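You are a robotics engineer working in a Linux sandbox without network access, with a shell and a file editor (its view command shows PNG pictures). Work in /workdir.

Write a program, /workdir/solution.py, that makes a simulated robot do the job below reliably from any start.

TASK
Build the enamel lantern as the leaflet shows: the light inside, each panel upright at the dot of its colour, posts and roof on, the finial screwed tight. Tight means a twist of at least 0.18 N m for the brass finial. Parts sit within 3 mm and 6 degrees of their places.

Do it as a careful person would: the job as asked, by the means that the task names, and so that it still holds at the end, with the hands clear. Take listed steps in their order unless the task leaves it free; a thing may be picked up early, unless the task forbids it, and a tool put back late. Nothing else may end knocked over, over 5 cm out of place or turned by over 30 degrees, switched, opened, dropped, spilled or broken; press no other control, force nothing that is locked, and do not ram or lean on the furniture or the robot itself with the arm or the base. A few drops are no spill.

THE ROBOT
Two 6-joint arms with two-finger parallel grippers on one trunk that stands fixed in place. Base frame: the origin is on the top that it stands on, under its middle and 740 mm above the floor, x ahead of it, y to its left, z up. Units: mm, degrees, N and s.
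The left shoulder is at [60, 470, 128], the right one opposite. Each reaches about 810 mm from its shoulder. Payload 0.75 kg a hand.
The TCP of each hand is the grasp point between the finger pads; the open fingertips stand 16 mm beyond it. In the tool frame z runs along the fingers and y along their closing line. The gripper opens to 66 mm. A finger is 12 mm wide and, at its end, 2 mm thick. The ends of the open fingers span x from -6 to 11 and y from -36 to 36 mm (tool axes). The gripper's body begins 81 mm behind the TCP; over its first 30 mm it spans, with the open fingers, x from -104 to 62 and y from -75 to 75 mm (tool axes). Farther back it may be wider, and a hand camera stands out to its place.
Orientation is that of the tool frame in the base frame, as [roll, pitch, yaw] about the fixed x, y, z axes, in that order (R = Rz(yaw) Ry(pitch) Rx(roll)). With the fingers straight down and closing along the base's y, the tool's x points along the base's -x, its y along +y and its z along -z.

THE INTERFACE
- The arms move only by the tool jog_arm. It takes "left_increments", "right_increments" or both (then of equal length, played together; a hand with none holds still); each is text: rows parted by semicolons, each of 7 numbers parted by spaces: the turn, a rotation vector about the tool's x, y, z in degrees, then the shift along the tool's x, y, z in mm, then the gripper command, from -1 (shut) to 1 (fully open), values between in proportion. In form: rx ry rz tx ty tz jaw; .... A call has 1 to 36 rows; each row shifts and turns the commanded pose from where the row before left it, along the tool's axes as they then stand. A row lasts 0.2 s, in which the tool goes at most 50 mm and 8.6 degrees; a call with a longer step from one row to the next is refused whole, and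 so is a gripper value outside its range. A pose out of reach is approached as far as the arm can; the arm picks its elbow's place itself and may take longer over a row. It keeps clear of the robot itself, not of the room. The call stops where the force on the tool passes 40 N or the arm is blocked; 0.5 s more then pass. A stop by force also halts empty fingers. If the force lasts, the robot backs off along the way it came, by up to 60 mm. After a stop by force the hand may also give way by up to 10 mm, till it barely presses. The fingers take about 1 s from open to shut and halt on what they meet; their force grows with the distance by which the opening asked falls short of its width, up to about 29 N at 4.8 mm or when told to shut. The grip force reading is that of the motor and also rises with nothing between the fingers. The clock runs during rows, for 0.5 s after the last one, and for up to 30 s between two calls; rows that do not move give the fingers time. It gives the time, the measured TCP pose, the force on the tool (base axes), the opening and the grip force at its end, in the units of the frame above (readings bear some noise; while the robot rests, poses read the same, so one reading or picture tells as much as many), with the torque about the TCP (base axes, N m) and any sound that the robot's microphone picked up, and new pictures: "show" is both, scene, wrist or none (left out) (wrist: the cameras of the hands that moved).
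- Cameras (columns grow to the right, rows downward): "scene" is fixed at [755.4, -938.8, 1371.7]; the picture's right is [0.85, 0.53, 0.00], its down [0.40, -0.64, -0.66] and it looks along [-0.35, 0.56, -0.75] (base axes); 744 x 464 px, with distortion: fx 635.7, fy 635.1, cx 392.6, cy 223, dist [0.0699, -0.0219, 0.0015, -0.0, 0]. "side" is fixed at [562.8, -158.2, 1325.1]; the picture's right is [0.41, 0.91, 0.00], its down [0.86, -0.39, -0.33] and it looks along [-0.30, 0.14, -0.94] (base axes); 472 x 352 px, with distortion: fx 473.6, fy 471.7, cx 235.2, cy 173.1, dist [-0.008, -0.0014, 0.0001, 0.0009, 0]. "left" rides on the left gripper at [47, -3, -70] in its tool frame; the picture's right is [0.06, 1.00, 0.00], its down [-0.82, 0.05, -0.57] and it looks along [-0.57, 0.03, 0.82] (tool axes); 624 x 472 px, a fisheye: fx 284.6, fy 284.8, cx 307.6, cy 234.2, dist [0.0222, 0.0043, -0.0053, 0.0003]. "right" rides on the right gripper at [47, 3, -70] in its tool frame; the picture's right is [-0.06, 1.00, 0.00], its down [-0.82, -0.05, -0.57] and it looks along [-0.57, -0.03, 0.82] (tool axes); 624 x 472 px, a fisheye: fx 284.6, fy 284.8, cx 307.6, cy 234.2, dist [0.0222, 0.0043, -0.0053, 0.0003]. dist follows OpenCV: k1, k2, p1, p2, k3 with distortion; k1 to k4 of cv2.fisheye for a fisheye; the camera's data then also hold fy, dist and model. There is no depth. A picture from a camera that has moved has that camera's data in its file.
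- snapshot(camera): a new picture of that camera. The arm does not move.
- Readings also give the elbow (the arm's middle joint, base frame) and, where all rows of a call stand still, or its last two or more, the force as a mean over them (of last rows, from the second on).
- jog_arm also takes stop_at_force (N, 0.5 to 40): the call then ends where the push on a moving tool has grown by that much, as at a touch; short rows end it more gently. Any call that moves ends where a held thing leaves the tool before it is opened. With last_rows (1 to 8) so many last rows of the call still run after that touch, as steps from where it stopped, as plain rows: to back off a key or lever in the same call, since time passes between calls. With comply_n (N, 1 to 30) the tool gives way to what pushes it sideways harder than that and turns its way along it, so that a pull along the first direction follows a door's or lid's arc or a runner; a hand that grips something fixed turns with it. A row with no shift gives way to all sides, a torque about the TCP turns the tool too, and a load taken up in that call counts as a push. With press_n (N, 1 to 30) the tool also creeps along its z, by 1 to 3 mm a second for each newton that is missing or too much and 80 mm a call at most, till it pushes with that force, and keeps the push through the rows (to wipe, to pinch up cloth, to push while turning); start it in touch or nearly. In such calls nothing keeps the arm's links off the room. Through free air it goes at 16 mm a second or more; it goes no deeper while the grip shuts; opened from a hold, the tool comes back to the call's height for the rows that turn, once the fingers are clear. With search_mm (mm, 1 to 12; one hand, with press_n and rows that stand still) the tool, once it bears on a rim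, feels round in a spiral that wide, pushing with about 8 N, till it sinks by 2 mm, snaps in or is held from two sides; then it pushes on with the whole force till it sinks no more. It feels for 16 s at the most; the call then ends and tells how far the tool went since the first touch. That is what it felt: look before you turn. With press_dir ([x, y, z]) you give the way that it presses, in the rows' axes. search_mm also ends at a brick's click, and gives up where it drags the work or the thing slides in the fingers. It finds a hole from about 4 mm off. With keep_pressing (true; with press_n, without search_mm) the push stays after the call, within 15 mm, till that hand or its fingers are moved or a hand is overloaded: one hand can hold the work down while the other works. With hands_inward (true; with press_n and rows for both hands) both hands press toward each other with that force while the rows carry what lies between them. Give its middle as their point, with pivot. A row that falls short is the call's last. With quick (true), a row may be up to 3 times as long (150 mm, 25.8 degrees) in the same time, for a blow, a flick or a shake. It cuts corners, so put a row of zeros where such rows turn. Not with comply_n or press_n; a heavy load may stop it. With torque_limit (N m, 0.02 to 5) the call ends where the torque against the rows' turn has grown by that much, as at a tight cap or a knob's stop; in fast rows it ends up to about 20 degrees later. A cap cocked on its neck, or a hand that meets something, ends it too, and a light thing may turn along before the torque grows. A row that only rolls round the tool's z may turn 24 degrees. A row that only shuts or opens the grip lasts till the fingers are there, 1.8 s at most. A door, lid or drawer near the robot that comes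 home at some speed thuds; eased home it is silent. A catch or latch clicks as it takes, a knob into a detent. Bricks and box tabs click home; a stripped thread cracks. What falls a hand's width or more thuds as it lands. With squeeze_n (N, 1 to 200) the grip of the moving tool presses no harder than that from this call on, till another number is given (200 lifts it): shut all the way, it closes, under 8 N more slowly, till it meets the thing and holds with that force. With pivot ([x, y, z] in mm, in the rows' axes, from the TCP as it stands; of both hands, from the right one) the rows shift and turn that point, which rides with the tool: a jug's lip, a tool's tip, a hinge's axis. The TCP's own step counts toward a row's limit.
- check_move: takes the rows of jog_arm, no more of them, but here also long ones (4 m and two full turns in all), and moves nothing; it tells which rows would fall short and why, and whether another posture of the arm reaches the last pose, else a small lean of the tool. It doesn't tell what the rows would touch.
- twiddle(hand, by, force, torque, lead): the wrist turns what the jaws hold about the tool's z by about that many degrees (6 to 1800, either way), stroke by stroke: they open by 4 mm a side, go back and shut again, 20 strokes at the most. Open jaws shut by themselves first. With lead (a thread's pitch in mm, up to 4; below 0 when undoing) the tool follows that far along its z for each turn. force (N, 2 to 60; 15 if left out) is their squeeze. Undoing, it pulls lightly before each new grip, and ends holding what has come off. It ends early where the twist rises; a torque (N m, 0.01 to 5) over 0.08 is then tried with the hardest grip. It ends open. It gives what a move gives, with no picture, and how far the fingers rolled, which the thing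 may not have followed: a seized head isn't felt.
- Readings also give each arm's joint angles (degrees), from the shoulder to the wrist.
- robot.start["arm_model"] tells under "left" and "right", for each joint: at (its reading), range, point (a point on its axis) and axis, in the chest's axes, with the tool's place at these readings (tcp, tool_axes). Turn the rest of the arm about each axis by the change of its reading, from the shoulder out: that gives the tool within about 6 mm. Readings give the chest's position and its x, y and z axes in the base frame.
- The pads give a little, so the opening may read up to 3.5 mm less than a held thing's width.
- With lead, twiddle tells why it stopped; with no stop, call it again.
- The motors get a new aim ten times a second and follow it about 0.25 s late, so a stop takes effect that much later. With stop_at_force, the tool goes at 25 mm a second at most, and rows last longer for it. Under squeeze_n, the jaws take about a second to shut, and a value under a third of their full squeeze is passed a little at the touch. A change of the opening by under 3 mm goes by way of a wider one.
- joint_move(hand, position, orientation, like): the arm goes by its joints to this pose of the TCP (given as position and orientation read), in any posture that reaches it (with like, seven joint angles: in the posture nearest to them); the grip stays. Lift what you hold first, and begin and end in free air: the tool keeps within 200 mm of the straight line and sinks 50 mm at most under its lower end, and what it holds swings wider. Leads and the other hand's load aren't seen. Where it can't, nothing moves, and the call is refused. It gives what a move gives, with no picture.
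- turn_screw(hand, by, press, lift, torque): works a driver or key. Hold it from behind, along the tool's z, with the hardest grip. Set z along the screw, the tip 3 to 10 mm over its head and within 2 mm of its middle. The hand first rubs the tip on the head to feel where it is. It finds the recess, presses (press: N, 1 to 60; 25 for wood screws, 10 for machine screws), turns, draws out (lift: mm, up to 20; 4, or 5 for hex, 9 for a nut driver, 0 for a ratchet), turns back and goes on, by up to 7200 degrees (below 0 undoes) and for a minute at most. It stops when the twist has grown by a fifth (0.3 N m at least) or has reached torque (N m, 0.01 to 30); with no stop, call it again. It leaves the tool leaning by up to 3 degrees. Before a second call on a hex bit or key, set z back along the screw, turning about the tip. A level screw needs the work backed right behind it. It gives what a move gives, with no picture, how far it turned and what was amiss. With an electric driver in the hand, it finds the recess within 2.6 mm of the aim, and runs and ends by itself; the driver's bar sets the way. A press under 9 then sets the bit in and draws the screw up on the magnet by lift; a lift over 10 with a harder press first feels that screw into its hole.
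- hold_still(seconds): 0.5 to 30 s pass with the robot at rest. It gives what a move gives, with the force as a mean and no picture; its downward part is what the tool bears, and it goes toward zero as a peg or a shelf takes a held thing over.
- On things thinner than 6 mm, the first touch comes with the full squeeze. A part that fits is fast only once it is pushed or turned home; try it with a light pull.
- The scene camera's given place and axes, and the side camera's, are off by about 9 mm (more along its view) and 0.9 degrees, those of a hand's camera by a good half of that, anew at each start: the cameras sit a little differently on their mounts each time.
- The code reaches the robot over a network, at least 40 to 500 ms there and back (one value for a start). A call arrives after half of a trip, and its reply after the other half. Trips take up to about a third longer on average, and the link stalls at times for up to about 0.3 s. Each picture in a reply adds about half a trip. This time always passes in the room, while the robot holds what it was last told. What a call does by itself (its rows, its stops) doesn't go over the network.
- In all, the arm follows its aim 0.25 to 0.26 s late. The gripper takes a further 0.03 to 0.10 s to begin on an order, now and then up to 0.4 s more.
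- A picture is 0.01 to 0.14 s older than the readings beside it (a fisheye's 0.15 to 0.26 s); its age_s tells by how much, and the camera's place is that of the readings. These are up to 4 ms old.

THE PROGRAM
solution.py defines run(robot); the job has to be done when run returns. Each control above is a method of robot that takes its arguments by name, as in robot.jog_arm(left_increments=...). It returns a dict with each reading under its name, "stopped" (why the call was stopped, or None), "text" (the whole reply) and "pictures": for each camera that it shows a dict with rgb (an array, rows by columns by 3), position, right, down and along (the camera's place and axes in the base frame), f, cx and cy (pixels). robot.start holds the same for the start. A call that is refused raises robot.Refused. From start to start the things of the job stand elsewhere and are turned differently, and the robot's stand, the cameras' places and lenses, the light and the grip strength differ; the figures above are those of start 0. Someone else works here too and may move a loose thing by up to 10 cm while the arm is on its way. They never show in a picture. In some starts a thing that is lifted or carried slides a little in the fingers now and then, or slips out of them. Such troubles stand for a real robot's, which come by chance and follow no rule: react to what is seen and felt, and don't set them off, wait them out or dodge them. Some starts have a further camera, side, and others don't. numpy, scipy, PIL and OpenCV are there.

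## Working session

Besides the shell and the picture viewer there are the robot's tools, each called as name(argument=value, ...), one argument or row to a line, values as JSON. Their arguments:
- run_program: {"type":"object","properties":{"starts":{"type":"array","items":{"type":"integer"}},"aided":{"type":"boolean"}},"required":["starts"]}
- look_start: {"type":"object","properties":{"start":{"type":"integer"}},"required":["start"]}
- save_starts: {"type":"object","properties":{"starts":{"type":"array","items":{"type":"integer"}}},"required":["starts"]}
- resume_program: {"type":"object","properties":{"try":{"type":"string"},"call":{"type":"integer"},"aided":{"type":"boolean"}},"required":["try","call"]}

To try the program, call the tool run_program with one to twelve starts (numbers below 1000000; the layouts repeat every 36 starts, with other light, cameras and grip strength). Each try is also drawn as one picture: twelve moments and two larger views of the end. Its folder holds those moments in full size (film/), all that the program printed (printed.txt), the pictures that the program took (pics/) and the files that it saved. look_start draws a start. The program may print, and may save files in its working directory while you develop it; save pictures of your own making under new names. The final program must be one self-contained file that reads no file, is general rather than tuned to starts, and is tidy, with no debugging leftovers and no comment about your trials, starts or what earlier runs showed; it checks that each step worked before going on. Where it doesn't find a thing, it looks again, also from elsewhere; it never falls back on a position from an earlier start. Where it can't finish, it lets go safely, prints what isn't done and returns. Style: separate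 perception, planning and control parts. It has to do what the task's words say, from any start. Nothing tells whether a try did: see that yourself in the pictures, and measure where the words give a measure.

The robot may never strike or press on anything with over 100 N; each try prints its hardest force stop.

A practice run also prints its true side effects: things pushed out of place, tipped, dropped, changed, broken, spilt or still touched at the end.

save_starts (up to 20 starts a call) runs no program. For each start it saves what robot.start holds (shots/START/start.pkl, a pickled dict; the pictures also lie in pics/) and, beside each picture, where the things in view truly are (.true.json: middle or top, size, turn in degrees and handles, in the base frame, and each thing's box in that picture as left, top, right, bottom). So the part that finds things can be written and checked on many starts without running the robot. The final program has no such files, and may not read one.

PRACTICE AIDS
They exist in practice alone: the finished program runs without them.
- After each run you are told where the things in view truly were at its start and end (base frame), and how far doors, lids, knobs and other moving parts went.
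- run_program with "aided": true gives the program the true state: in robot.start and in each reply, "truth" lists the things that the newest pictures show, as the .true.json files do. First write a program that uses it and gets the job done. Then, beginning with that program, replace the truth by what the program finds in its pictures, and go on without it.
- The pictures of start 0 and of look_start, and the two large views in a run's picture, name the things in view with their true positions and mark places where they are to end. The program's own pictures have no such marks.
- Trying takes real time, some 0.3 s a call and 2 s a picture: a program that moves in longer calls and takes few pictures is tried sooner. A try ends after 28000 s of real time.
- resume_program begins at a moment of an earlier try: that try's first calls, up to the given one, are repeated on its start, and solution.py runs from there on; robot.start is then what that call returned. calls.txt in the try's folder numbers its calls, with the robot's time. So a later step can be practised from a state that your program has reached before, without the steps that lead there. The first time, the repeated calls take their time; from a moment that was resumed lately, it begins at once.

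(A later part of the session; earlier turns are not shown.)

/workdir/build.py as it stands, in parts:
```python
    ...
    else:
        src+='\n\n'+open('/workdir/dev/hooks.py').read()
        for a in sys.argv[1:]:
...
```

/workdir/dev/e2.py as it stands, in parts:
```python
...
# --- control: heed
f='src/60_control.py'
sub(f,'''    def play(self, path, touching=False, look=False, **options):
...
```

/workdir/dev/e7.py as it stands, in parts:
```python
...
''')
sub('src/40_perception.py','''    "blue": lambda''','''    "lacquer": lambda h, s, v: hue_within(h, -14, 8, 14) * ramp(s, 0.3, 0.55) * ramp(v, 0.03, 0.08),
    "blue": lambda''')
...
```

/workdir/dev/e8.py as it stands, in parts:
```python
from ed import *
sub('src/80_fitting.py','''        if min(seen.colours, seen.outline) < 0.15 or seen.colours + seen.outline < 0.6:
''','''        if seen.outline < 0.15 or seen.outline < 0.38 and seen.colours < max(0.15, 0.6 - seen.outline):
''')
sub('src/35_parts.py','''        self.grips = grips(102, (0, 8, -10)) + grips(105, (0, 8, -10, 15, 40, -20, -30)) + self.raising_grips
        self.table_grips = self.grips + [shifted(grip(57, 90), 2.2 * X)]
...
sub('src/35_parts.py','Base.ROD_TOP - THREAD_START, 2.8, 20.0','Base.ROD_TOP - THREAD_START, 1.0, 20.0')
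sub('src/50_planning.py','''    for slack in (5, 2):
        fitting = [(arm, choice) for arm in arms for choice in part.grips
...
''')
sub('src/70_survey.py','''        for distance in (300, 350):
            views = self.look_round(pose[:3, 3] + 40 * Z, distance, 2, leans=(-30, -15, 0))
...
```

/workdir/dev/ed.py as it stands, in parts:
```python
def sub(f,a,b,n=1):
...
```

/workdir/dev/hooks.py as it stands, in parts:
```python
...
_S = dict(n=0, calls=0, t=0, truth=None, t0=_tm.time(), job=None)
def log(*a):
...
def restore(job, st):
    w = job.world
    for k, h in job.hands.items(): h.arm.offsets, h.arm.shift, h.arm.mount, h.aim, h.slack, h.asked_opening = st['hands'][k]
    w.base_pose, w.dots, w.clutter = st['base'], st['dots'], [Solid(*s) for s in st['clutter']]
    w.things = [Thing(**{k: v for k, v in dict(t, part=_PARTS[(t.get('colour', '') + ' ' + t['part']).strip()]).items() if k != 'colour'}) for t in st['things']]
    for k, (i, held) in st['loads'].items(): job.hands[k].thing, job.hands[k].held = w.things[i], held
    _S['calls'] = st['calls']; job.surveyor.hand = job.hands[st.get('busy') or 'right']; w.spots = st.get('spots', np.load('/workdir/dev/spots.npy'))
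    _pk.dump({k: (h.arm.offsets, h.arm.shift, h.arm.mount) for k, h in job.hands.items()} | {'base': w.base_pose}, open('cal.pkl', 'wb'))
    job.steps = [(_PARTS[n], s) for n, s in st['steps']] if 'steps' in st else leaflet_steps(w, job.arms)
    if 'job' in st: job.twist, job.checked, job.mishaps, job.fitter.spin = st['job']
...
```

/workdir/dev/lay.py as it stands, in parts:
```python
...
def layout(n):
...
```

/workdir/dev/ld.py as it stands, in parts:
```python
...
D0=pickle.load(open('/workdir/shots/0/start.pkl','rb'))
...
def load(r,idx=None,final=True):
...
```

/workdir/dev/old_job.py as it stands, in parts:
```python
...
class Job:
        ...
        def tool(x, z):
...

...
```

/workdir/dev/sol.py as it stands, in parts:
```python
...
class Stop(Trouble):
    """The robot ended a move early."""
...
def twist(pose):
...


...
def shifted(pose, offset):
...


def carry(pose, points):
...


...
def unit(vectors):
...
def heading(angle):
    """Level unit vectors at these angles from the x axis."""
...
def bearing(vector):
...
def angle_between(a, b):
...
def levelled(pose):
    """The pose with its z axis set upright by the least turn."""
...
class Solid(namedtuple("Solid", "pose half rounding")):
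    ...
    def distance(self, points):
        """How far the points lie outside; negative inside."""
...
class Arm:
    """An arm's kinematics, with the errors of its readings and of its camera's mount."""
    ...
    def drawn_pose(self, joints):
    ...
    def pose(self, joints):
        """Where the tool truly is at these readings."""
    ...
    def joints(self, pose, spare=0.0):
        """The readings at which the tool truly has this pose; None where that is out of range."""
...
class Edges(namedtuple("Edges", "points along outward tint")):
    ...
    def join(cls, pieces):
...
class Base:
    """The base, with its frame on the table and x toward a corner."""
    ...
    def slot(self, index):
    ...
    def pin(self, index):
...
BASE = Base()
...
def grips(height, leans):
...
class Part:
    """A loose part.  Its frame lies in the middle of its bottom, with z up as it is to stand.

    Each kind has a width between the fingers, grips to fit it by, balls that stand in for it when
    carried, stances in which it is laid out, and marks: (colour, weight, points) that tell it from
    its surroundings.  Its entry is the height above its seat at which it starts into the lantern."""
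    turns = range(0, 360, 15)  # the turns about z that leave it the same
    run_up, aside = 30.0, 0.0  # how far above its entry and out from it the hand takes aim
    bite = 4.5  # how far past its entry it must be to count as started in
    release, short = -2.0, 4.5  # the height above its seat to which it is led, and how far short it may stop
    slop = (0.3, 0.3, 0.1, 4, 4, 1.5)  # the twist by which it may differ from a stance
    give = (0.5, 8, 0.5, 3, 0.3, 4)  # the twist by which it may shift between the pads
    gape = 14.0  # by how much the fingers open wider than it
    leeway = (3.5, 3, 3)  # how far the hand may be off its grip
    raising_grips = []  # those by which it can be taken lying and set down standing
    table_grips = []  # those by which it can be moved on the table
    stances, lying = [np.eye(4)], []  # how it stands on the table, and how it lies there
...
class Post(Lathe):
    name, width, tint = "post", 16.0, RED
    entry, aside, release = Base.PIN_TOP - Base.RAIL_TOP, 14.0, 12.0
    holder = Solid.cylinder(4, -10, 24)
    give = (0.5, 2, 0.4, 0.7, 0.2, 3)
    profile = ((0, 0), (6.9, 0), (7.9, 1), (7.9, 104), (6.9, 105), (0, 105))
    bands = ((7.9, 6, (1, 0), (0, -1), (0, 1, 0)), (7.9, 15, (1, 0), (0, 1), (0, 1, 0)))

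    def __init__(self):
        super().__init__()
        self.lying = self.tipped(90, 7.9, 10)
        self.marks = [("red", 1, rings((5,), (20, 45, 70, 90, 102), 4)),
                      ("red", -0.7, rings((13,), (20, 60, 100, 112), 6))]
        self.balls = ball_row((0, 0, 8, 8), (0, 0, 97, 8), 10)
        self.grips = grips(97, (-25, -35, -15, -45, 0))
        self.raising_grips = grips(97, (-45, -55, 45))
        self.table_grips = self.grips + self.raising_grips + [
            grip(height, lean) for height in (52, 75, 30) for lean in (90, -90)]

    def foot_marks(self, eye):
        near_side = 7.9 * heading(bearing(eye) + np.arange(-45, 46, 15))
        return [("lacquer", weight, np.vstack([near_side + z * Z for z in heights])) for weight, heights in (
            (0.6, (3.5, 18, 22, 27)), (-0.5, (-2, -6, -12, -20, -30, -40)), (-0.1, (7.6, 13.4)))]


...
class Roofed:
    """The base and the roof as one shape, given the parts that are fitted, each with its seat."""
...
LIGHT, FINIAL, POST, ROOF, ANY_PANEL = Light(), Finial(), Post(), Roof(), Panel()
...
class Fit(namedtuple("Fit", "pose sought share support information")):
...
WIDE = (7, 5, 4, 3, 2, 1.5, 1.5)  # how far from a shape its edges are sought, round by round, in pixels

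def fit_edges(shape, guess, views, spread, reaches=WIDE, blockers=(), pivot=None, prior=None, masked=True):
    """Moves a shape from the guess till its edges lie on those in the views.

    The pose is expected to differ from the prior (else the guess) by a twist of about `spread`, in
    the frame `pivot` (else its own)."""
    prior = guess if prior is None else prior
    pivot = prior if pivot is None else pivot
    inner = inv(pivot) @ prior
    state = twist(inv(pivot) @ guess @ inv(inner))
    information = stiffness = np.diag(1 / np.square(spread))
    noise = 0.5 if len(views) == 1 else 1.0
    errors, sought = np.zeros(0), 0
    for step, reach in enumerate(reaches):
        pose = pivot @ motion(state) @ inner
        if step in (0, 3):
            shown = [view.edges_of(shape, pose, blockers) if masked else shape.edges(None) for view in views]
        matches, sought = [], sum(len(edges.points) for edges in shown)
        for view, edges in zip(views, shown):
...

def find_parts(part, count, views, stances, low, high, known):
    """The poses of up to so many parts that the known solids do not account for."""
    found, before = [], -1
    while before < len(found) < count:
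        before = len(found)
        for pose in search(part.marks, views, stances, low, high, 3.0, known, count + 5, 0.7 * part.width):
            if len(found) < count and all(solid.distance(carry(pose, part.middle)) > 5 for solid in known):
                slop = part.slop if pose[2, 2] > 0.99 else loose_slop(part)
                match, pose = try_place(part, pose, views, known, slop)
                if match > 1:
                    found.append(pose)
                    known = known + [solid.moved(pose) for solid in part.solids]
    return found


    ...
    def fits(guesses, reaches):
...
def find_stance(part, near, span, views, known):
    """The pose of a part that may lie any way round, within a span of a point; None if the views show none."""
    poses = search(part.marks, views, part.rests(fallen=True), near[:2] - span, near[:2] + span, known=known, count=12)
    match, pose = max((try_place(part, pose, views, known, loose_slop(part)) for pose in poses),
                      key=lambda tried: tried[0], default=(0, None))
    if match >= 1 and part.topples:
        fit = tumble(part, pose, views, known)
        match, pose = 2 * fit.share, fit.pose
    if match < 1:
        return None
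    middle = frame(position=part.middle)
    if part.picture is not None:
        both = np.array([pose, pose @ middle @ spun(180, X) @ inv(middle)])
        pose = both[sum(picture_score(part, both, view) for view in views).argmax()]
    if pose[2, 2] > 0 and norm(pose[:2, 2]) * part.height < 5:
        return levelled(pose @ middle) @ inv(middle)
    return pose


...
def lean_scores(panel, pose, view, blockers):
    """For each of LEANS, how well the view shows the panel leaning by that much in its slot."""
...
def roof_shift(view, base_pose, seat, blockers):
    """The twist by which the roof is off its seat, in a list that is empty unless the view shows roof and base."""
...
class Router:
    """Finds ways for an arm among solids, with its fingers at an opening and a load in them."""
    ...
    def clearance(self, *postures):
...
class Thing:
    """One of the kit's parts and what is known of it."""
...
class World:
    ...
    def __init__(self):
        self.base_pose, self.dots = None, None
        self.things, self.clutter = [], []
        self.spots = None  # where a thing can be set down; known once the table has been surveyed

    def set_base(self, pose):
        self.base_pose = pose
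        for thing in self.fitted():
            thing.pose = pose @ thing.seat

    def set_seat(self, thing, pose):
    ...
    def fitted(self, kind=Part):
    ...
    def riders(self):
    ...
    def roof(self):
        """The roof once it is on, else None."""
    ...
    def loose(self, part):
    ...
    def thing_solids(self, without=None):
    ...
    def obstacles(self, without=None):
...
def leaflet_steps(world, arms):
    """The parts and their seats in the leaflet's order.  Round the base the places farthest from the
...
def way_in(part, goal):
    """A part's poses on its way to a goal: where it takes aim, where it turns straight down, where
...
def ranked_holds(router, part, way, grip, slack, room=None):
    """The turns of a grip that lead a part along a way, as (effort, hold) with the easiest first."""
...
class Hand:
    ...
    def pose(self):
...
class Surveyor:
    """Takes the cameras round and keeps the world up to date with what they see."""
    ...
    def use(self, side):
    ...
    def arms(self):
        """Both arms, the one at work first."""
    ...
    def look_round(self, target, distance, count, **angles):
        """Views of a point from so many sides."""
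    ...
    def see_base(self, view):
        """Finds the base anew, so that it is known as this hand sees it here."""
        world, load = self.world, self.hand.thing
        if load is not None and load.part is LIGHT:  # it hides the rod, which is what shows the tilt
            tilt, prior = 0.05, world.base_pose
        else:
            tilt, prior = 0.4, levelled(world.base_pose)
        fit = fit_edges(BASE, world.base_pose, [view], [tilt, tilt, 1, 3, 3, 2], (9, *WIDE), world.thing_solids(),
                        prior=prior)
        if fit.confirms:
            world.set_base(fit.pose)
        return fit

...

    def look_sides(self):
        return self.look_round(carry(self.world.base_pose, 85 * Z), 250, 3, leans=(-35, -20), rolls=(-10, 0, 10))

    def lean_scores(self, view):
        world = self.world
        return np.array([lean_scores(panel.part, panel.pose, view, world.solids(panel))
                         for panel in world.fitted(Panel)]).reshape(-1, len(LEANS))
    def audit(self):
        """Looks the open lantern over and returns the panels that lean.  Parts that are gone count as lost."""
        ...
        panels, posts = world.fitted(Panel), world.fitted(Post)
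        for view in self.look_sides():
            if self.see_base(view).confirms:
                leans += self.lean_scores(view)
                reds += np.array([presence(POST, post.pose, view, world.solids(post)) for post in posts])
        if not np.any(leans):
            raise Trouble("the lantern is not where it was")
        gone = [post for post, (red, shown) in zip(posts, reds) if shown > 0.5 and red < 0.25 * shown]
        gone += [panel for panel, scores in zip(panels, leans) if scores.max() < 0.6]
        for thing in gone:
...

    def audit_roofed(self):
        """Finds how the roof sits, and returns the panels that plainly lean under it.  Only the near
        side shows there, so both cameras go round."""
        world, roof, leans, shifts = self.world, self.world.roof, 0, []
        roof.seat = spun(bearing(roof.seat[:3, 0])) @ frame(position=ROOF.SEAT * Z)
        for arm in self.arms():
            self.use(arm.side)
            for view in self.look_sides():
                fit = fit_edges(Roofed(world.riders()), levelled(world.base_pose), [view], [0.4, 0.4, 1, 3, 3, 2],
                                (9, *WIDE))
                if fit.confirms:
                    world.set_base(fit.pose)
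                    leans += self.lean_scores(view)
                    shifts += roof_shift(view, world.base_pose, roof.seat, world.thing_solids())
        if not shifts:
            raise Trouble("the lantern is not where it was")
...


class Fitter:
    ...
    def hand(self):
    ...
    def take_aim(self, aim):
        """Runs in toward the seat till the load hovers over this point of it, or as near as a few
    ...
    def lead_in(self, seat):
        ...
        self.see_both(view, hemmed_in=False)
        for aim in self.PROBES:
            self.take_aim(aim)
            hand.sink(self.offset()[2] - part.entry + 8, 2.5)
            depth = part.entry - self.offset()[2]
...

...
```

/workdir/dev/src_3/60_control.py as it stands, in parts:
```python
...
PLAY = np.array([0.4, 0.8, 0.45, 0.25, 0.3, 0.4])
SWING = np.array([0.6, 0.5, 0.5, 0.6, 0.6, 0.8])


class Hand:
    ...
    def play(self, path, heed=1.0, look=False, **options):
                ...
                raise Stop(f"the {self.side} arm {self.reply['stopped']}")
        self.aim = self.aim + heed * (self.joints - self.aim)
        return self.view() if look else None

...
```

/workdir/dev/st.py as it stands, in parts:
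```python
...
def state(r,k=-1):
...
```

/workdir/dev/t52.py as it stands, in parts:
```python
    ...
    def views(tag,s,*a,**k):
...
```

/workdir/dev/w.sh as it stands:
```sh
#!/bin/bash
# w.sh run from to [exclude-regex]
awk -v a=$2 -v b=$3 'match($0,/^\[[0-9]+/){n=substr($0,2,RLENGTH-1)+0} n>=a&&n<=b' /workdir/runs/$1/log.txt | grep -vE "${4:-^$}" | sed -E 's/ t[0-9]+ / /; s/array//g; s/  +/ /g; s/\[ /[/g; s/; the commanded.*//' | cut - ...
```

```bash
cd /workdir/dev; cat > t93.py <<'E'
from st import *
import re,os,sys,multiprocessing as mp
cv2.setNumThreads(1)
def nums(s): return [float(x) for x in re.findall(r'-?\d+\.?\d*',s)]
def things(v): T=v.truth;return T['things'] if isinstance(T,dict) else T
VARS=sys.argv[1].split(',')
def flat(p):
    p=levelled(p);p[2,3]=0;return p
def one(d):
    out={v:[] for v in VARS};B={};AN={};w=None;kind=None;fits={}
    for l in open(d+'/log.txt'):
        m=re.match(r'\[(\d+) t(\d+) v(-?\d+)\] +(\S+) ?(.*)',l)
        if not m: continue
        c,t,vi,k,rest=m.groups();vi=int(vi)
        if k=='MARK':
            w,A=state(d,int(c)) if int(c)>=20 else state(d,0);kind=None
            for var in VARS:
                if var not in B or norm((inv(B[var])@w.base_pose)[:3,3])>9 or abs(bearing((inv(B[var])@w.base_pose)[:3,0]))>3: B[var]=AN[var]=w.base_pose
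            w.things=[t for t in w.things if t.seat is not None]
        if k=='insert': kind=rest.split()[1] if 'panel' in rest else rest.split()[0];lean=nums(rest)[-1]
        if k in('RELEASED','MISHAP'): kind=None
        if k=='held': held=np.array(nums(rest)[3:6])
        if k=='find': 
            B={};
        if k=='base' and B:
            vs=[vi] if kind or not fits.get('audit') else []
            if fits.get('v')==vi: continue
            f=d+f'/v/{vi}.note'
            v=load(d,[vi],final=False)[0][vi];fits={'v':vi}
            for var in VARS:
                w.set_base(B[var]);sp=[.4,.4,1,3,3,2];prior=levelled(B[var]);guess=B[var]
                if var!='0':
                    prior=flat(AN[var]);sp=[.4,.4,.5,2,2,1]
                    if 'g' in var: guess=prior;w.set_base(prior)
                if kind=='light': sp=[.05,.05,1,3,3,2];prior=guess=B[var]
                fit=fit_edges(BASE,guess,[v],sp,(9,*WIDE),w.thing_solids(),prior=prior);fits[var]=fit
                if fit.confirms:
                    B[var]=fit.pose
                    if fit.support>(nums(var) or [0])[0]: AN[var]=fit.pose
        if k=='seen' and kind in('post','panel') and fits.get('v')==vi and B:
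            foot=carry(v.tool,held);T=things(v);b=[t for t in T if 'base' in t['name']];p=[t for t in T if kind in t['name']]
            if not b or not p: continue
            h=52.5 if kind=='post' else 57
            b=b[0];p=min(p,key=lambda t:norm(np.array(t['centre'])-foot-h*Z))
            pins=np.array(b['centre'])*[1,1,0]+(66*heading(b['yaw']+np.arange(0,360,60))+29*Z if kind=='post' else 57.15*heading(b['yaw']+np.arange(30,390,60))+18*Z)
            tr=min((np.array(p['centre'])-h*Z-q for q in pins),key=norm)
            fw=unit(-v.tool[:3,0]*[1,1,0]);M=np.array([fw,np.cross(fw,Z),Z])
            for var in VARS:
                es=min((foot-(B[var]@(BASE.pin(j) if kind=='post' else BASE.slot(j)))[:3,3] for j in range(6)),key=norm);fit=fits[var]
                if norm(tr[:2])<12 and (22 if kind=='post' else 9)<tr[2]<36 and p['tilt']<2: out[var].append(np.r_[M@(es-tr),fit.share,fit.confirms,fit.refutes,lean if kind=='post' else -1,fit.support])
    return {k:np.array(v).reshape(-1,8) for k,v in out.items()}
if __name__=='__main__':
    with mp.Pool(2) as p: R=p.map(one,sorted(sum((glob.glob('/workdir/runs/'+g) for g in sys.argv[2:]),[])))
    for var in VARS:
        a=np.vstack([r[var] for r in R])
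        for lo,hi in ((-2,0),(0,20),(20,30),(30,50)):
            b=a[(a[:,6]>lo)&(a[:,6]<hi)];e=norm(b[:,:2]-b[:,:2].mean(0),axis=1)
            print(f'{var:4s}',lo,len(b),'mean',b[:,:3].mean(0),'sd',b[:,:3].std(0),'xy90/max',np.percentile(e,[90,100]),'conf',b[:,4].mean().round(2),'ref',b[:,5].sum(),'sup',np.percentile(b[:,7],[10,50,90]).round())
E
time python3 t93.py 0,60,g60,g90,g150 '037*'
```

```text
0    -2 235 mean [ 0.06 -0.03 -1.63] sd [1.03 0.69 0.56] xy90/max [1.83 3.25] conf 1.0 ref 0.0 sup [155. 200. 234.]
0    0 18 mean [ 0.73  0.57 -1.34] sd [0.99 0.38 0.91] xy90/max [1.66 1.83] conf 1.0 ref 0.0 sup [104. 111. 120.]
0    20 124 mean [ 0.82 -0.12 -1.14] sd [0.86 0.61 0.84] xy90/max [1.6  3.18] conf 1.0 ref 0.0 sup [53. 74. 91.]
0    30 67 mean [ 2.17  0.27 -2.25] sd [2.57 1.66 1.68] xy90/max [ 4.07 10.2 ] conf 0.94 ref 0.0 sup [29. 39. 48.]
60   -2 235 mean [ 0.06 -0.03 -1.63] sd [1.03 0.69 0.56] xy90/max [1.83 3.25] conf 1.0 ref 0.0 sup [155. 199. 234.]
60   0 18 mean [ 0.73  0.57 -1.35] sd [0.98 0.38 0.89] xy90/max [1.65 1.84] conf 1.0 ref 0.0 sup [104. 111. 120.]
60   20 124 mean [ 0.84 -0.1  -1.18] sd [0.86 0.63 0.75] xy90/max [1.67 3.04] conf 1.0 ref 0.0 sup [52. 73. 91.]
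60   30 67 mean [ 1.61  0.18 -1.57] sd [1.38 0.89 0.67] xy90/max [2.53 5.32] conf 0.93 ref 0.0 sup [29. 38. 47.]
g60  -2 235 mean [ 0.06 -0.03 -1.62] sd [1.03 0.69 0.55] xy90/max [1.84 3.25] conf 1.0 ref 0.0 sup [155. 199. 234.]
g60  0 18 mean [ 0.74  0.57 -1.39] sd [1.   0.38 0.9 ] xy90/max [1.66 1.88] conf 1.0 ref 0.0 sup [106. 111. 119.]
g60  20 124 mean [ 0.88 -0.1  -1.24] sd [0.82 0.62 0.68] xy90/max [1.67 3.03] conf 1.0 ref 0.0 sup [52. 73. 90.]
g60  30 67 mean [ 1.62  0.18 -1.61] sd [1.38 0.93 0.72] xy90/max [2.5  5.48] conf 0.96 ref 1.0 sup [29. 38. 47.]
g90  -2 235 mean [ 0.06 -0.03 -1.62] sd [1.03 0.69 0.55] xy90/max [1.84 3.25] conf 1.0 ref 0.0 sup [155. 199. 234.]
g90  0 18 mean [ 0.74  0.57 -1.38] sd [1.   0.38 0.91] xy90/max [1.64 1.9 ] conf 1.0 ref 0.0 sup [105. 110. 119.]
g90  20 124 mean [ 0.86 -0.1  -1.22] sd [0.84 0.61 0.68] xy90/max [1.65 3.06] conf 1.0 ref 0.0 sup [52. 70. 89.]
g90  30 67 mean [ 1.45  0.18 -1.5 ] sd [1.25 0.91 0.72] xy90/max [2.15 4.13] conf 0.94 ref 0.0 sup [29. 39. 47.]
g150 -2 235 mean [ 0.06 -0.03 -1.62] sd [1.03 0.69 0.55] xy90/max [1.84 3.25] conf 1.0 ref 0.0 sup [155. 199. 235.]
g150 0 18 mean [ 0.76  0.56 -1.4 ] sd [1.   0.38 0.93] xy90/max [1.69 1.89] conf 1.0 ref 0.0 sup [105. 113. 125.]
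g150 20 124 mean [ 0.84 -0.11 -1.22] sd [0.83 0.6  0.68] xy90/max [1.61 3.07] conf 1.0 ref 0.0 sup [51. 69. 90.]
g150 30 67 mean [ 1.55  0.2  -1.55] sd [1.3  0.92 0.71] xy90/max [2.23 4.85] conf 0.94 ref 0.0 sup [28. 38. 47.]
real	1m1.213s
user	1m52.248s
sys	0m0.906s
```

```bash
cd /workdir/dev; cat > e9.py <<'E'
from ed import *
sub('src/50_planning.py','''        self.base_pose, self.dots = None, None
''','''        self.base_pose, self.dots = None, None
        self.anchor = None  # where the base stood on the table when it was last seen plainly
''')
sub('src/50_planning.py','''    def set_base(self, pose):
        self.base_pose = pose
''','''    def set_base(self, pose, plainly=True):
        self.base_pose = pose
        if plainly:
            self.anchor = shifted(levelled(pose), -pose[2, 3] * Z)
''')
sub('src/70_survey.py','''            tilt, prior = 0.05, world.base_pose
        else:
            tilt, prior = 0.4, levelled(world.base_pose)
        fit = fit_edges(BASE, world.base_pose, [view], [tilt, tilt, 1, 3, 3, 2], (9, *WIDE), world.thing_solids(),
                        prior=prior)
''','''            guess, spread = world.base_pose, (0.05, 0.05, 1, 3, 3, 2)
        else:
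            guess, spread = world.anchor, (0.4, 0.4, 0.5, 2, 2, 1)
        fit = fit_edges(BASE, guess, [view], spread, (9, *WIDE), world.thing_solids())
''')
sub('src/70_survey.py','''        if fit.confirms:
            world.set_base(fit.pose)
        return fit
''','''        if fit.confirms:
            world.set_base(fit.pose, plainly=fit.support > 90)
        return fit
''')
sub('src/40_perception.py','''blockers=(), pivot=None, prior=None, masked=True):
    """Moves a shape from the guess till its edges lie on those in the views.

    The pose is expected to differ from the prior (else the guess) by a twist of about `spread`, in
    the frame `pivot` (else its own)."""
    prior = guess if prior is None else prior
    pivot = prior if pivot is None else pivot
    inner = inv(pivot) @ prior
    state = twist(inv(pivot) @ guess @ inv(inner))
''','''blockers=(), pivot=None, masked=True):
    """Moves a shape from the guess till its edges lie on those in the views.

    The pose is expected to differ from the guess by a twist of about `spread`, in the frame `pivot`
    (else its own)."""
    pivot = guess if pivot is None else pivot
    inner, state = inv(pivot) @ guess, np.zeros(6)
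''')
sub('src/40_perception.py','''known=known, count=12)
    match, pose''','''known=known, count=12)
    poses = [pose for pose in poses if is_apart(part, pose, known)]
    match, pose''')
sub('src/40_perception.py','''            if len(found) < count and all(solid.distance(carry(pose, part.middle)) > 5 for solid in known):
''','''            if len(found) < count and is_apart(part, pose, known):
''')
sub('src/40_perception.py','''def find_parts(part,''','''def is_apart(part, pose, solids):
    return all(solid.distance(carry(pose, part.middle)) > 5 for solid in solids)


def find_parts(part,''')
sub('src/70_survey.py','''    def look_sides(self):
        return self.look_round(carry(self.world.base_pose, 85 * Z), 250, 3, leans=(-35, -20), rolls=(-10, 0, 10))
''','''    def look_sides(self):
        """Views of the lantern's sides.  Once posts hide its far side, both cameras go round."""
        for arm in self.arms()[:2 if self.world.fitted(Post) else 1]:
            self.use(arm.side)
            yield from self.look_round(carry(self.world.base_pose, 85 * Z), 250, 3, leans=(-35, -20), rolls=(-10, 0, 10))
''')
sub('src/70_survey.py','''        """Finds how the roof sits, and returns the panels that plainly lean under it.  Only the near
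        side shows there, so both cameras go round."""''','''        """Finds how the roof sits, and returns the panels that plainly lean under it."""''')
sub('src/70_survey.py','''        for arm in self.arms():
            self.use(arm.side)
            for view in self.look_sides():
                fit = fit_edges(Roofed(world.riders()), levelled(world.base_pose), [view], [0.4, 0.4, 1, 3, 3, 2],
                                (9, *WIDE))
                if fit.confirms:
                    world.set_base(fit.pose)
                    leans += self.lean_scores(view)
                    shifts += roof_shift(view, world.base_pose, roof.seat, world.thing_solids())
''','''        for view in self.look_sides():
            fit = fit_edges(Roofed(world.riders()), levelled(world.base_pose), [view], [0.4, 0.4, 1, 3, 3, 2], (9, *WIDE))
            if fit.confirms:
                world.set_base(fit.pose)
                leans += self.lean_scores(view)
                shifts += roof_shift(view, world.base_pose, roof.seat, world.thing_solids())
''')
sub('src/35_parts.py','''grips(97, (-25, -35, -15, -45, 0))''','''grips(97, (-25, -30, -15, -35, 0, -45))''')
sub('src/35_parts.py','''    bite = 4.5  #''','''    beyond = 0.0  # how far beyond its seat, as seen from the camera, it is aimed
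    bite = 4.5  #''')
sub('src/35_parts.py','''    entry, aside, release = Base.PIN_TOP - Base.RAIL_TOP, 14.0, 12.0
''','''    entry, aside, beyond, release = Base.PIN_TOP - Base.RAIL_TOP, 14.0, 0.8, 12.0
''')
sub('src/80_fitting.py','''        for aim in self.PROBES:
            self.take_aim(aim)
''','''        ahead = unit((inv(way[0]) @ hand.pose)[:3, 0] * [-1, -1, 0])
        for aim in self.PROBES:
            self.take_aim(aim + part.beyond * ahead)
''')
sub('dev/hooks.py','''    w.things = [Thing(''','''    w.anchor = shifted(levelled(w.base_pose), -w.base_pose[2, 3] * Z)
    w.things = [Thing(''')
E
python3 e9.py; cat > x7.py <<'E'
_audit = Surveyor.audit
def _a(s):
    n0 = _S['n']; r = _audit(s)
    if len(s.world.fitted(Panel)) == 6 and len(s.world.fitted(Post)) in (0, 6) and _S.setdefault('na', {}).get(len(s.world.fitted(Post)), 0) < 2:
        _S['na'][len(s.world.fitted(Post))] = _S['na'].get(len(s.world.fitted(Post)), 0) + 1
        n1 = _S['n']
        s.look_round(carry(s.world.base_pose, 85 * Z), 250, 4, leans=(0, 10), rolls=(-10, 0, 10))
        w = s.world
        _pk.dump(dict(low=(n0, n1), high=(n1, _S['n']), base=w.base_pose, riders=[(p.name, q) for p, q in w.riders()]), open(f'audit{n0}.pkl', 'wb'))
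    return r
Surveyor.audit = _a
E
cd ..; python3 build.py dev x7; cd dev; python3 undefined.py | tail -3; grep -n "prior" sol.py; python3 t52.py 20 25 34
```

```text
2508 lines
attrs not defined: {'rounding': 142, '_replace': 1179, 'Refused': 1745, 'jog_arm': 1744}
never used: []
long lines: [723, 1622, 1948, 2025, 2055, 2429, 2495]
20 19 liR50 blR0 teR8 yeR0 yeR8 teR8 blR10 poL35 poL25 poL25 poL25 poL25 poL25 roL15 fiR25* fiR0 (-160, 160)
25 22 liR45 teR8 yeR0 blR8 blR0 yeR8 teR10 poL25 poL25 poL0 poL25 poL25 poL25 roL0 fiR0 (-80, 160)
34 22 liR45 teR10 yeR0 blR8 blR10 yeR8 teR10 poL25 poL25 poL15 poL25 poL25 poL25 roL15 fiR0 (-160, 160)
```

```bash
cd /workdir/dev; cat > t94.py <<'E'
from lay import *
import sys
for n in map(int,sys.argv[1:]):
    w,A=layout(n);a=A['left']
    for part,seat in leaflet_steps(w,A):
        t=w.loose(part)[0];way=way_in(part,w.base_pose@seat)
        if part is POST:
            o=[]
            for g in POST.grips[:4]:
                r=Router(a,w.obstacles(t),part.width+4);H=ranked_holds(r,part,way,g,5)
                if not H: o.append('-');continue
                e,h=H[0];J=[a.joints(p@h) for p in way]
                o.append(f"{angle_between(g[:3,2],-Z):.0f}: e{e:.2f} gap{r.clearance(*J):.1f} yaw{bearing(-(inv(way[0])@way[0]@h)[:3,0]):.0f}")
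            print(n,' | '.join(o))
        w.set_seat(t,w.base_pose@seat)
E
python3 t94.py 20 34
```

```text
20 25: e3.63 gap1.8 yaw-45 | - | - | 35: e2.56 gap3.4 yaw-60
20 25: e1.54 gap4.6 yaw-90 | 30: e1.49 gap4.7 yaw-75 | 15: e1.75 gap4.3 yaw-90 | 35: e1.40 gap5.1 yaw-75
20 25: e1.55 gap4.6 yaw90 | 30: e1.50 gap4.9 yaw90 | 15: e2.01 gap3.2 yaw60 | 35: e1.42 gap5.1 yaw75
20 25: e1.52 gap4.6 yaw-90 | 30: e1.48 gap4.9 yaw-90 | 15: e1.59 gap4.3 yaw-90 | 35: e1.43 gap5.1 yaw-90
20 25: e1.50 gap4.6 yaw90 | 30: e1.45 gap4.9 yaw90 | 15: e1.57 gap4.3 yaw90 | 35: e1.40 gap5.1 yaw90
20 25: e1.59 gap4.1 yaw180 | 30: e1.63 gap4.9 yaw90 | 15: e1.75 gap4.3 yaw90 | 35: e1.57 gap5.1 yaw90
34 25: e1.74 gap4.1 yaw60 | 30: e1.73 gap4.7 yaw75 | 15: e2.40 gap2.7 yaw45 | 35: e1.98 gap3.4 yaw60
34 25: e1.57 gap4.6 yaw-90 | 30: e1.52 gap4.9 yaw-90 | 15: e1.64 gap4.3 yaw-90 | 35: e1.44 gap5.1 yaw-75
34 25: e2.83 gap1.8 yaw60 | 30: e3.13 gap1.6 yaw60 | 15: e1.60 gap4.3 yaw90 | 35: e3.16 gap1.7 yaw60
34 25: e1.48 gap4.6 yaw-90 | 30: e1.43 gap4.9 yaw-90 | 15: e1.56 gap4.3 yaw-90 | 35: e1.45 gap5.1 yaw-75
34 25: e1.55 gap4.6 yaw90 | 30: e1.50 gap4.9 yaw90 | 15: e1.61 gap4.3 yaw90 | 35: e1.46 gap5.1 yaw90
34 25: e1.62 gap4.1 yaw180 | 30: e1.62 gap4.9 yaw-90 | 15: e1.74 gap4.3 yaw-90 | 35: e1.57 gap5.1 yaw-90
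```

```bash
cd /workdir/dev; ./w.sh 036_start123 305 330 'base|LEANS' 190 | head -30; grep -E "^32[1-3] " ../runs/036_start123/replies.txt | cut -c1-600
```

```text
[306 v185] RELEASED 0.79 0.84 [-0.32 -0.68 -0.02 -0.51 0.75 -0.7 ]
[306 v185] MARK
[308 v186] pick post 0.8 0.69 [0.37 -0.35 -0. -0.63 1.97 -1.38]
[309 v186] at grasp [-0.11 -0.06 -0.3 0.45 0.42 -1.17]
[311 v187] held 14.5 0.62 0.63 [59.67 -0.24 92.07] [0.01 -0.3 0.18]
[311 v187] insert post left [70.71 4.54 109.17 27.94 37.65 -49.68] 35.31
[312 v188] held 14.5 0.68 0.65 [59.71 -0.19 91.68] [-0.1 -0.2 0.29]
[312 v188] seen [14.48 -4.11 45.43]
[313 v189] held 14.5 0.51 0.41 [59.81 -0.12 91.83] [-0.09 -0.1 -0.18]
[313 v189] seen [6.69 -0.01 28.67]
[314 v190] held 14.5 0.58 0.52 [59.9 -0.07 91.98] [-0.13 -0.15 -0.18]
[314 v190] seen [-1.58 0.36 28.53]
[315 v191] held 14.5 0.58 0.5 [59.95 -0.01 92.08] [-0.1 -0.1 -0.11]
[315 v191] seen [-0.49 0.08 27.87]
[316 v191] tried [0.19 0.47 17.78] [-0.2, -2.1, 2.6]
[317 v192] held 14.5 0.43 0.51 [59.38 -0.03 92.91] [0.18 0.21 -0.33]
[317 v192] seen [-0.64 1.18 9.36]
[317 v192] home [-0.64 1.18 9.36] [-2.5, 2.3, 1.1] -0.79
[319 v193] RELEASED 0.67 0.79 [-0.25 -0.24 0.04 -0.85 -1.22 -0.83]
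[319 v193] MARK
[321 v194] pick post 0.77 0.7 [-0.19 0.5 0.03 -0.78 0.16 0.01]
[322 v194] at grasp [3.96 -2.71 -1.36 -14.07 -6.34 -32.86]
[323 v194] STOPPED stopped in row 12 (left hand): the force on the tool passed its limit at 41 N (the readings are from after the stop)
[323 v194] MISHAP the left arm stopped in row 12 (left hand): the force on the tool passed its limit at 41 N (the readings are from after the stop)
[323 v194] MARK
[325 v196] find lantern [-0.02 0.47 -0.15 -1.52 -1.7 -1.38]
[327 v197] pick post 0.77 0.7 [0.08 0.16 0.07 -0.47 0.35 -0.15]
[328 v197] at grasp [0.1 -0.16 0.16 -0.19 -1.9 -0.36]
[330 v198] held 14.3 0.57 0.63 [56.31 -0.13 11.59] [-0.09 -0.3 0.09]
[330 v198] staging left [330. 90. 0.] 90.0
321 jog_arm 6.6 {'show': 'wrist'} t: 1313.6 | left_position: [320.6, 77.2, 55.3] | left_orientation: [-178.5, -1.0, 167.8] | left_force: [3.1, -2.1, 13.2] | left_mean force: [3.38, -1.59, 12.41] | left_ft_torque: [-0.83, 0.43, -0.05] | left_opening: 29.5 | left_grasp_force: 0.1 | left_joint angles: [55.7, 27.6, 0.0, 84.2, 1.9, 68.0, 42.7] | left_elbow: [166.6, 313.8, 365.6] | right_position: [299.2, -430.7, 262.3] | right_orientation: [179.1, 2.1, -120.0] | right_force: [-0.2, 0.6, 0.9] | right_mean force: [0.0, -0.22, -0.15] | right_ft_torque: [0.02, 0.02, 0.01] | right_opening: 65.9 | right_
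322 jog_arm 7.3 {} t: 1318.4 | left_position: [331.6, 70.8, 51.2] | left_orientation: [-175.9, 0.8, 169.0] | left_force: [4.0, 2.1, 31.5] | left_ft_torque: [-1.81, 1.1, 0.22] | left_opening: 29.5 | left_grasp_force: 0.1 | left_joint angles: [54.8, 28.0, 0.0, 84.4, 2.7, 64.2, 42.6] | left_elbow: [173.6, 311.2, 364.4] | right_position: [299.2, -430.7, 262.3] | right_orientation: [179.1, 2.1, -120.0] | right_force: [-0.4, -0.2, -0.2] | right_ft_torque: [-0.02, 0.0, 0.03] | right_opening: 65.9 | right_grasp_force: 0.1 | right_joint angles: [7.5, -22.1, 0.0, 105.7, 2.2, 95.8, -52.3] | right_elbow: 
323 jog_arm 4.3 {} t: 1321.4 | left_position: [325.8, 79.7, 54.8] | left_orientation: [-178.7, -1.1, 168.4] | left_force: [-0.8, 0.0, 3.4] | left_ft_torque: [-0.47, 0.02, 0.05] | left_opening: 29.5 | left_grasp_force: 0.0 | left_joint angles: [55.0, 28.0, 0.0, 83.7, 1.9, 68.4, 42.7] | left_elbow: [171.7, 310.4, 366.2] | right_position: [299.2, -430.7, 262.3] | right_orientation: [179.1, 2.1, -120.0] | right_force: [-0.4, 0.2, 0.1] | right_ft_torque: [-0.01, 0.02, 0.01] | right_opening: 65.9 | right_grasp_force: 0.1 | right_joint angles: [7.5, -22.1, 0.0, 105.7, 2.2, 95.8, -52.3] | right_elbow:
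```

```bash
cd /workdir/dev; cat > t95.py <<'E'
from ld import *
A={1:Arm('right',D0),-1:Arm('left',D0)};R=[]
for f in sorted(glob.glob('/workdir/runs/03[167]*/moves.txt')):
    for l in open(f):
        n=np.array(l.split(),float);c,s,heed,k=n[:4];goal,j=n[11:17],n[17:23];a=A[int(s)]
        d=twist(inv(a.drawn_pose(goal))@a.drawn_pose(j));R.append((norm(d[3:]),norm(d[:3]),heed,k,f.split('/')[-2],c))
for h in (1,.5,0):
    x=[r for r in R if r[2]==h];print(h,len(x),np.percentile([r[0] for r in x],[50,90,99,99.9,100]),np.percentile([r[1] for r in x],[50,90,99,99.9,100]))
for r in sorted([r for r in R if r[2]>0],reverse=True)[:22]: print(round(r[0],1),round(r[1],1),*r[2:])
E
python3 t95.py
```

```text
1 7419 [ 3.15  6.89 11.9  14.65 36.33] [0.68 1.44 2.03 2.29 4.99]
0.5 1112 [ 1.24  2.4   7.1  13.32 14.05] [0.26 0.46 0.87 1.95 2.12]
0 4352 [ 1.38  3.44  8.16 12.65 26.05] [0.33 0.69 1.11 1.6  3.23]
36.3 5.0 1.0 20.0 036_start123 322.0
17.4 2.1 1.0 26.0 031_start73 315.0
16.0 1.4 1.0 23.0 036_start123 56.0
15.8 1.5 1.0 23.0 036_start112 149.0
15.3 1.8 1.0 27.0 031_start94 246.0
14.8 1.4 1.0 17.0 036_start114 77.0
14.8 1.6 1.0 26.0 031_start91 78.0
14.7 1.8 1.0 27.0 031_start77 242.0
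14.6 1.9 1.0 25.0 031_start74 269.0
14.4 1.4 1.0 24.0 037_start133 60.0
14.3 1.5 1.0 25.0 036_start121 66.0
14.1 1.3 1.0 26.0 036_start123 72.0
14.1 1.4 1.0 21.0 031_start68 206.0
14.0 1.7 0.5 25.0 031_start75 41.0
14.0 1.9 1.0 23.0 036_start116 50.0
13.9 1.9 1.0 15.0 031_start64 38.0
13.8 1.5 1.0 23.0 036_start114 65.0
13.8 2.1 1.0 21.0 037_start132 164.0
13.8 1.5 1.0 24.0 036_start117 69.0
13.7 1.6 1.0 23.0 036_start122 176.0
13.7 1.1 1.0 25.0 037_start135 66.0
13.6 1.3 1.0 26.0 036_start116 62.0
```

```bash
cd /workdir/dev; cat > e10.py <<'E'
from ed import *
sub('src/60_control.py','''        self.aim = self.aim + heed * (self.joints - self.aim)
''','''        if heed and norm((self.arm.pose(self.aim) - self.pose)[:3, 3]) > MOST_SAG:
            raise Stop(f"the {self.side} arm is held back")
        self.aim = self.aim + heed * (self.joints - self.aim)
''')
sub('src/60_control.py','''SWING = np.array([0.6, 0.5, 0.5, 0.6, 0.6, 0.8])
''','''SWING = np.array([0.6, 0.5, 0.5, 0.6, 0.6, 0.8])  # how far each swings out to take up that play
MOST_SAG = 25.0  # a hand that ends farther from its aim has met something
''')
E
python3 e10.py; cd ..; python3 build.py dev x7
```

```text
2511 lines
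```

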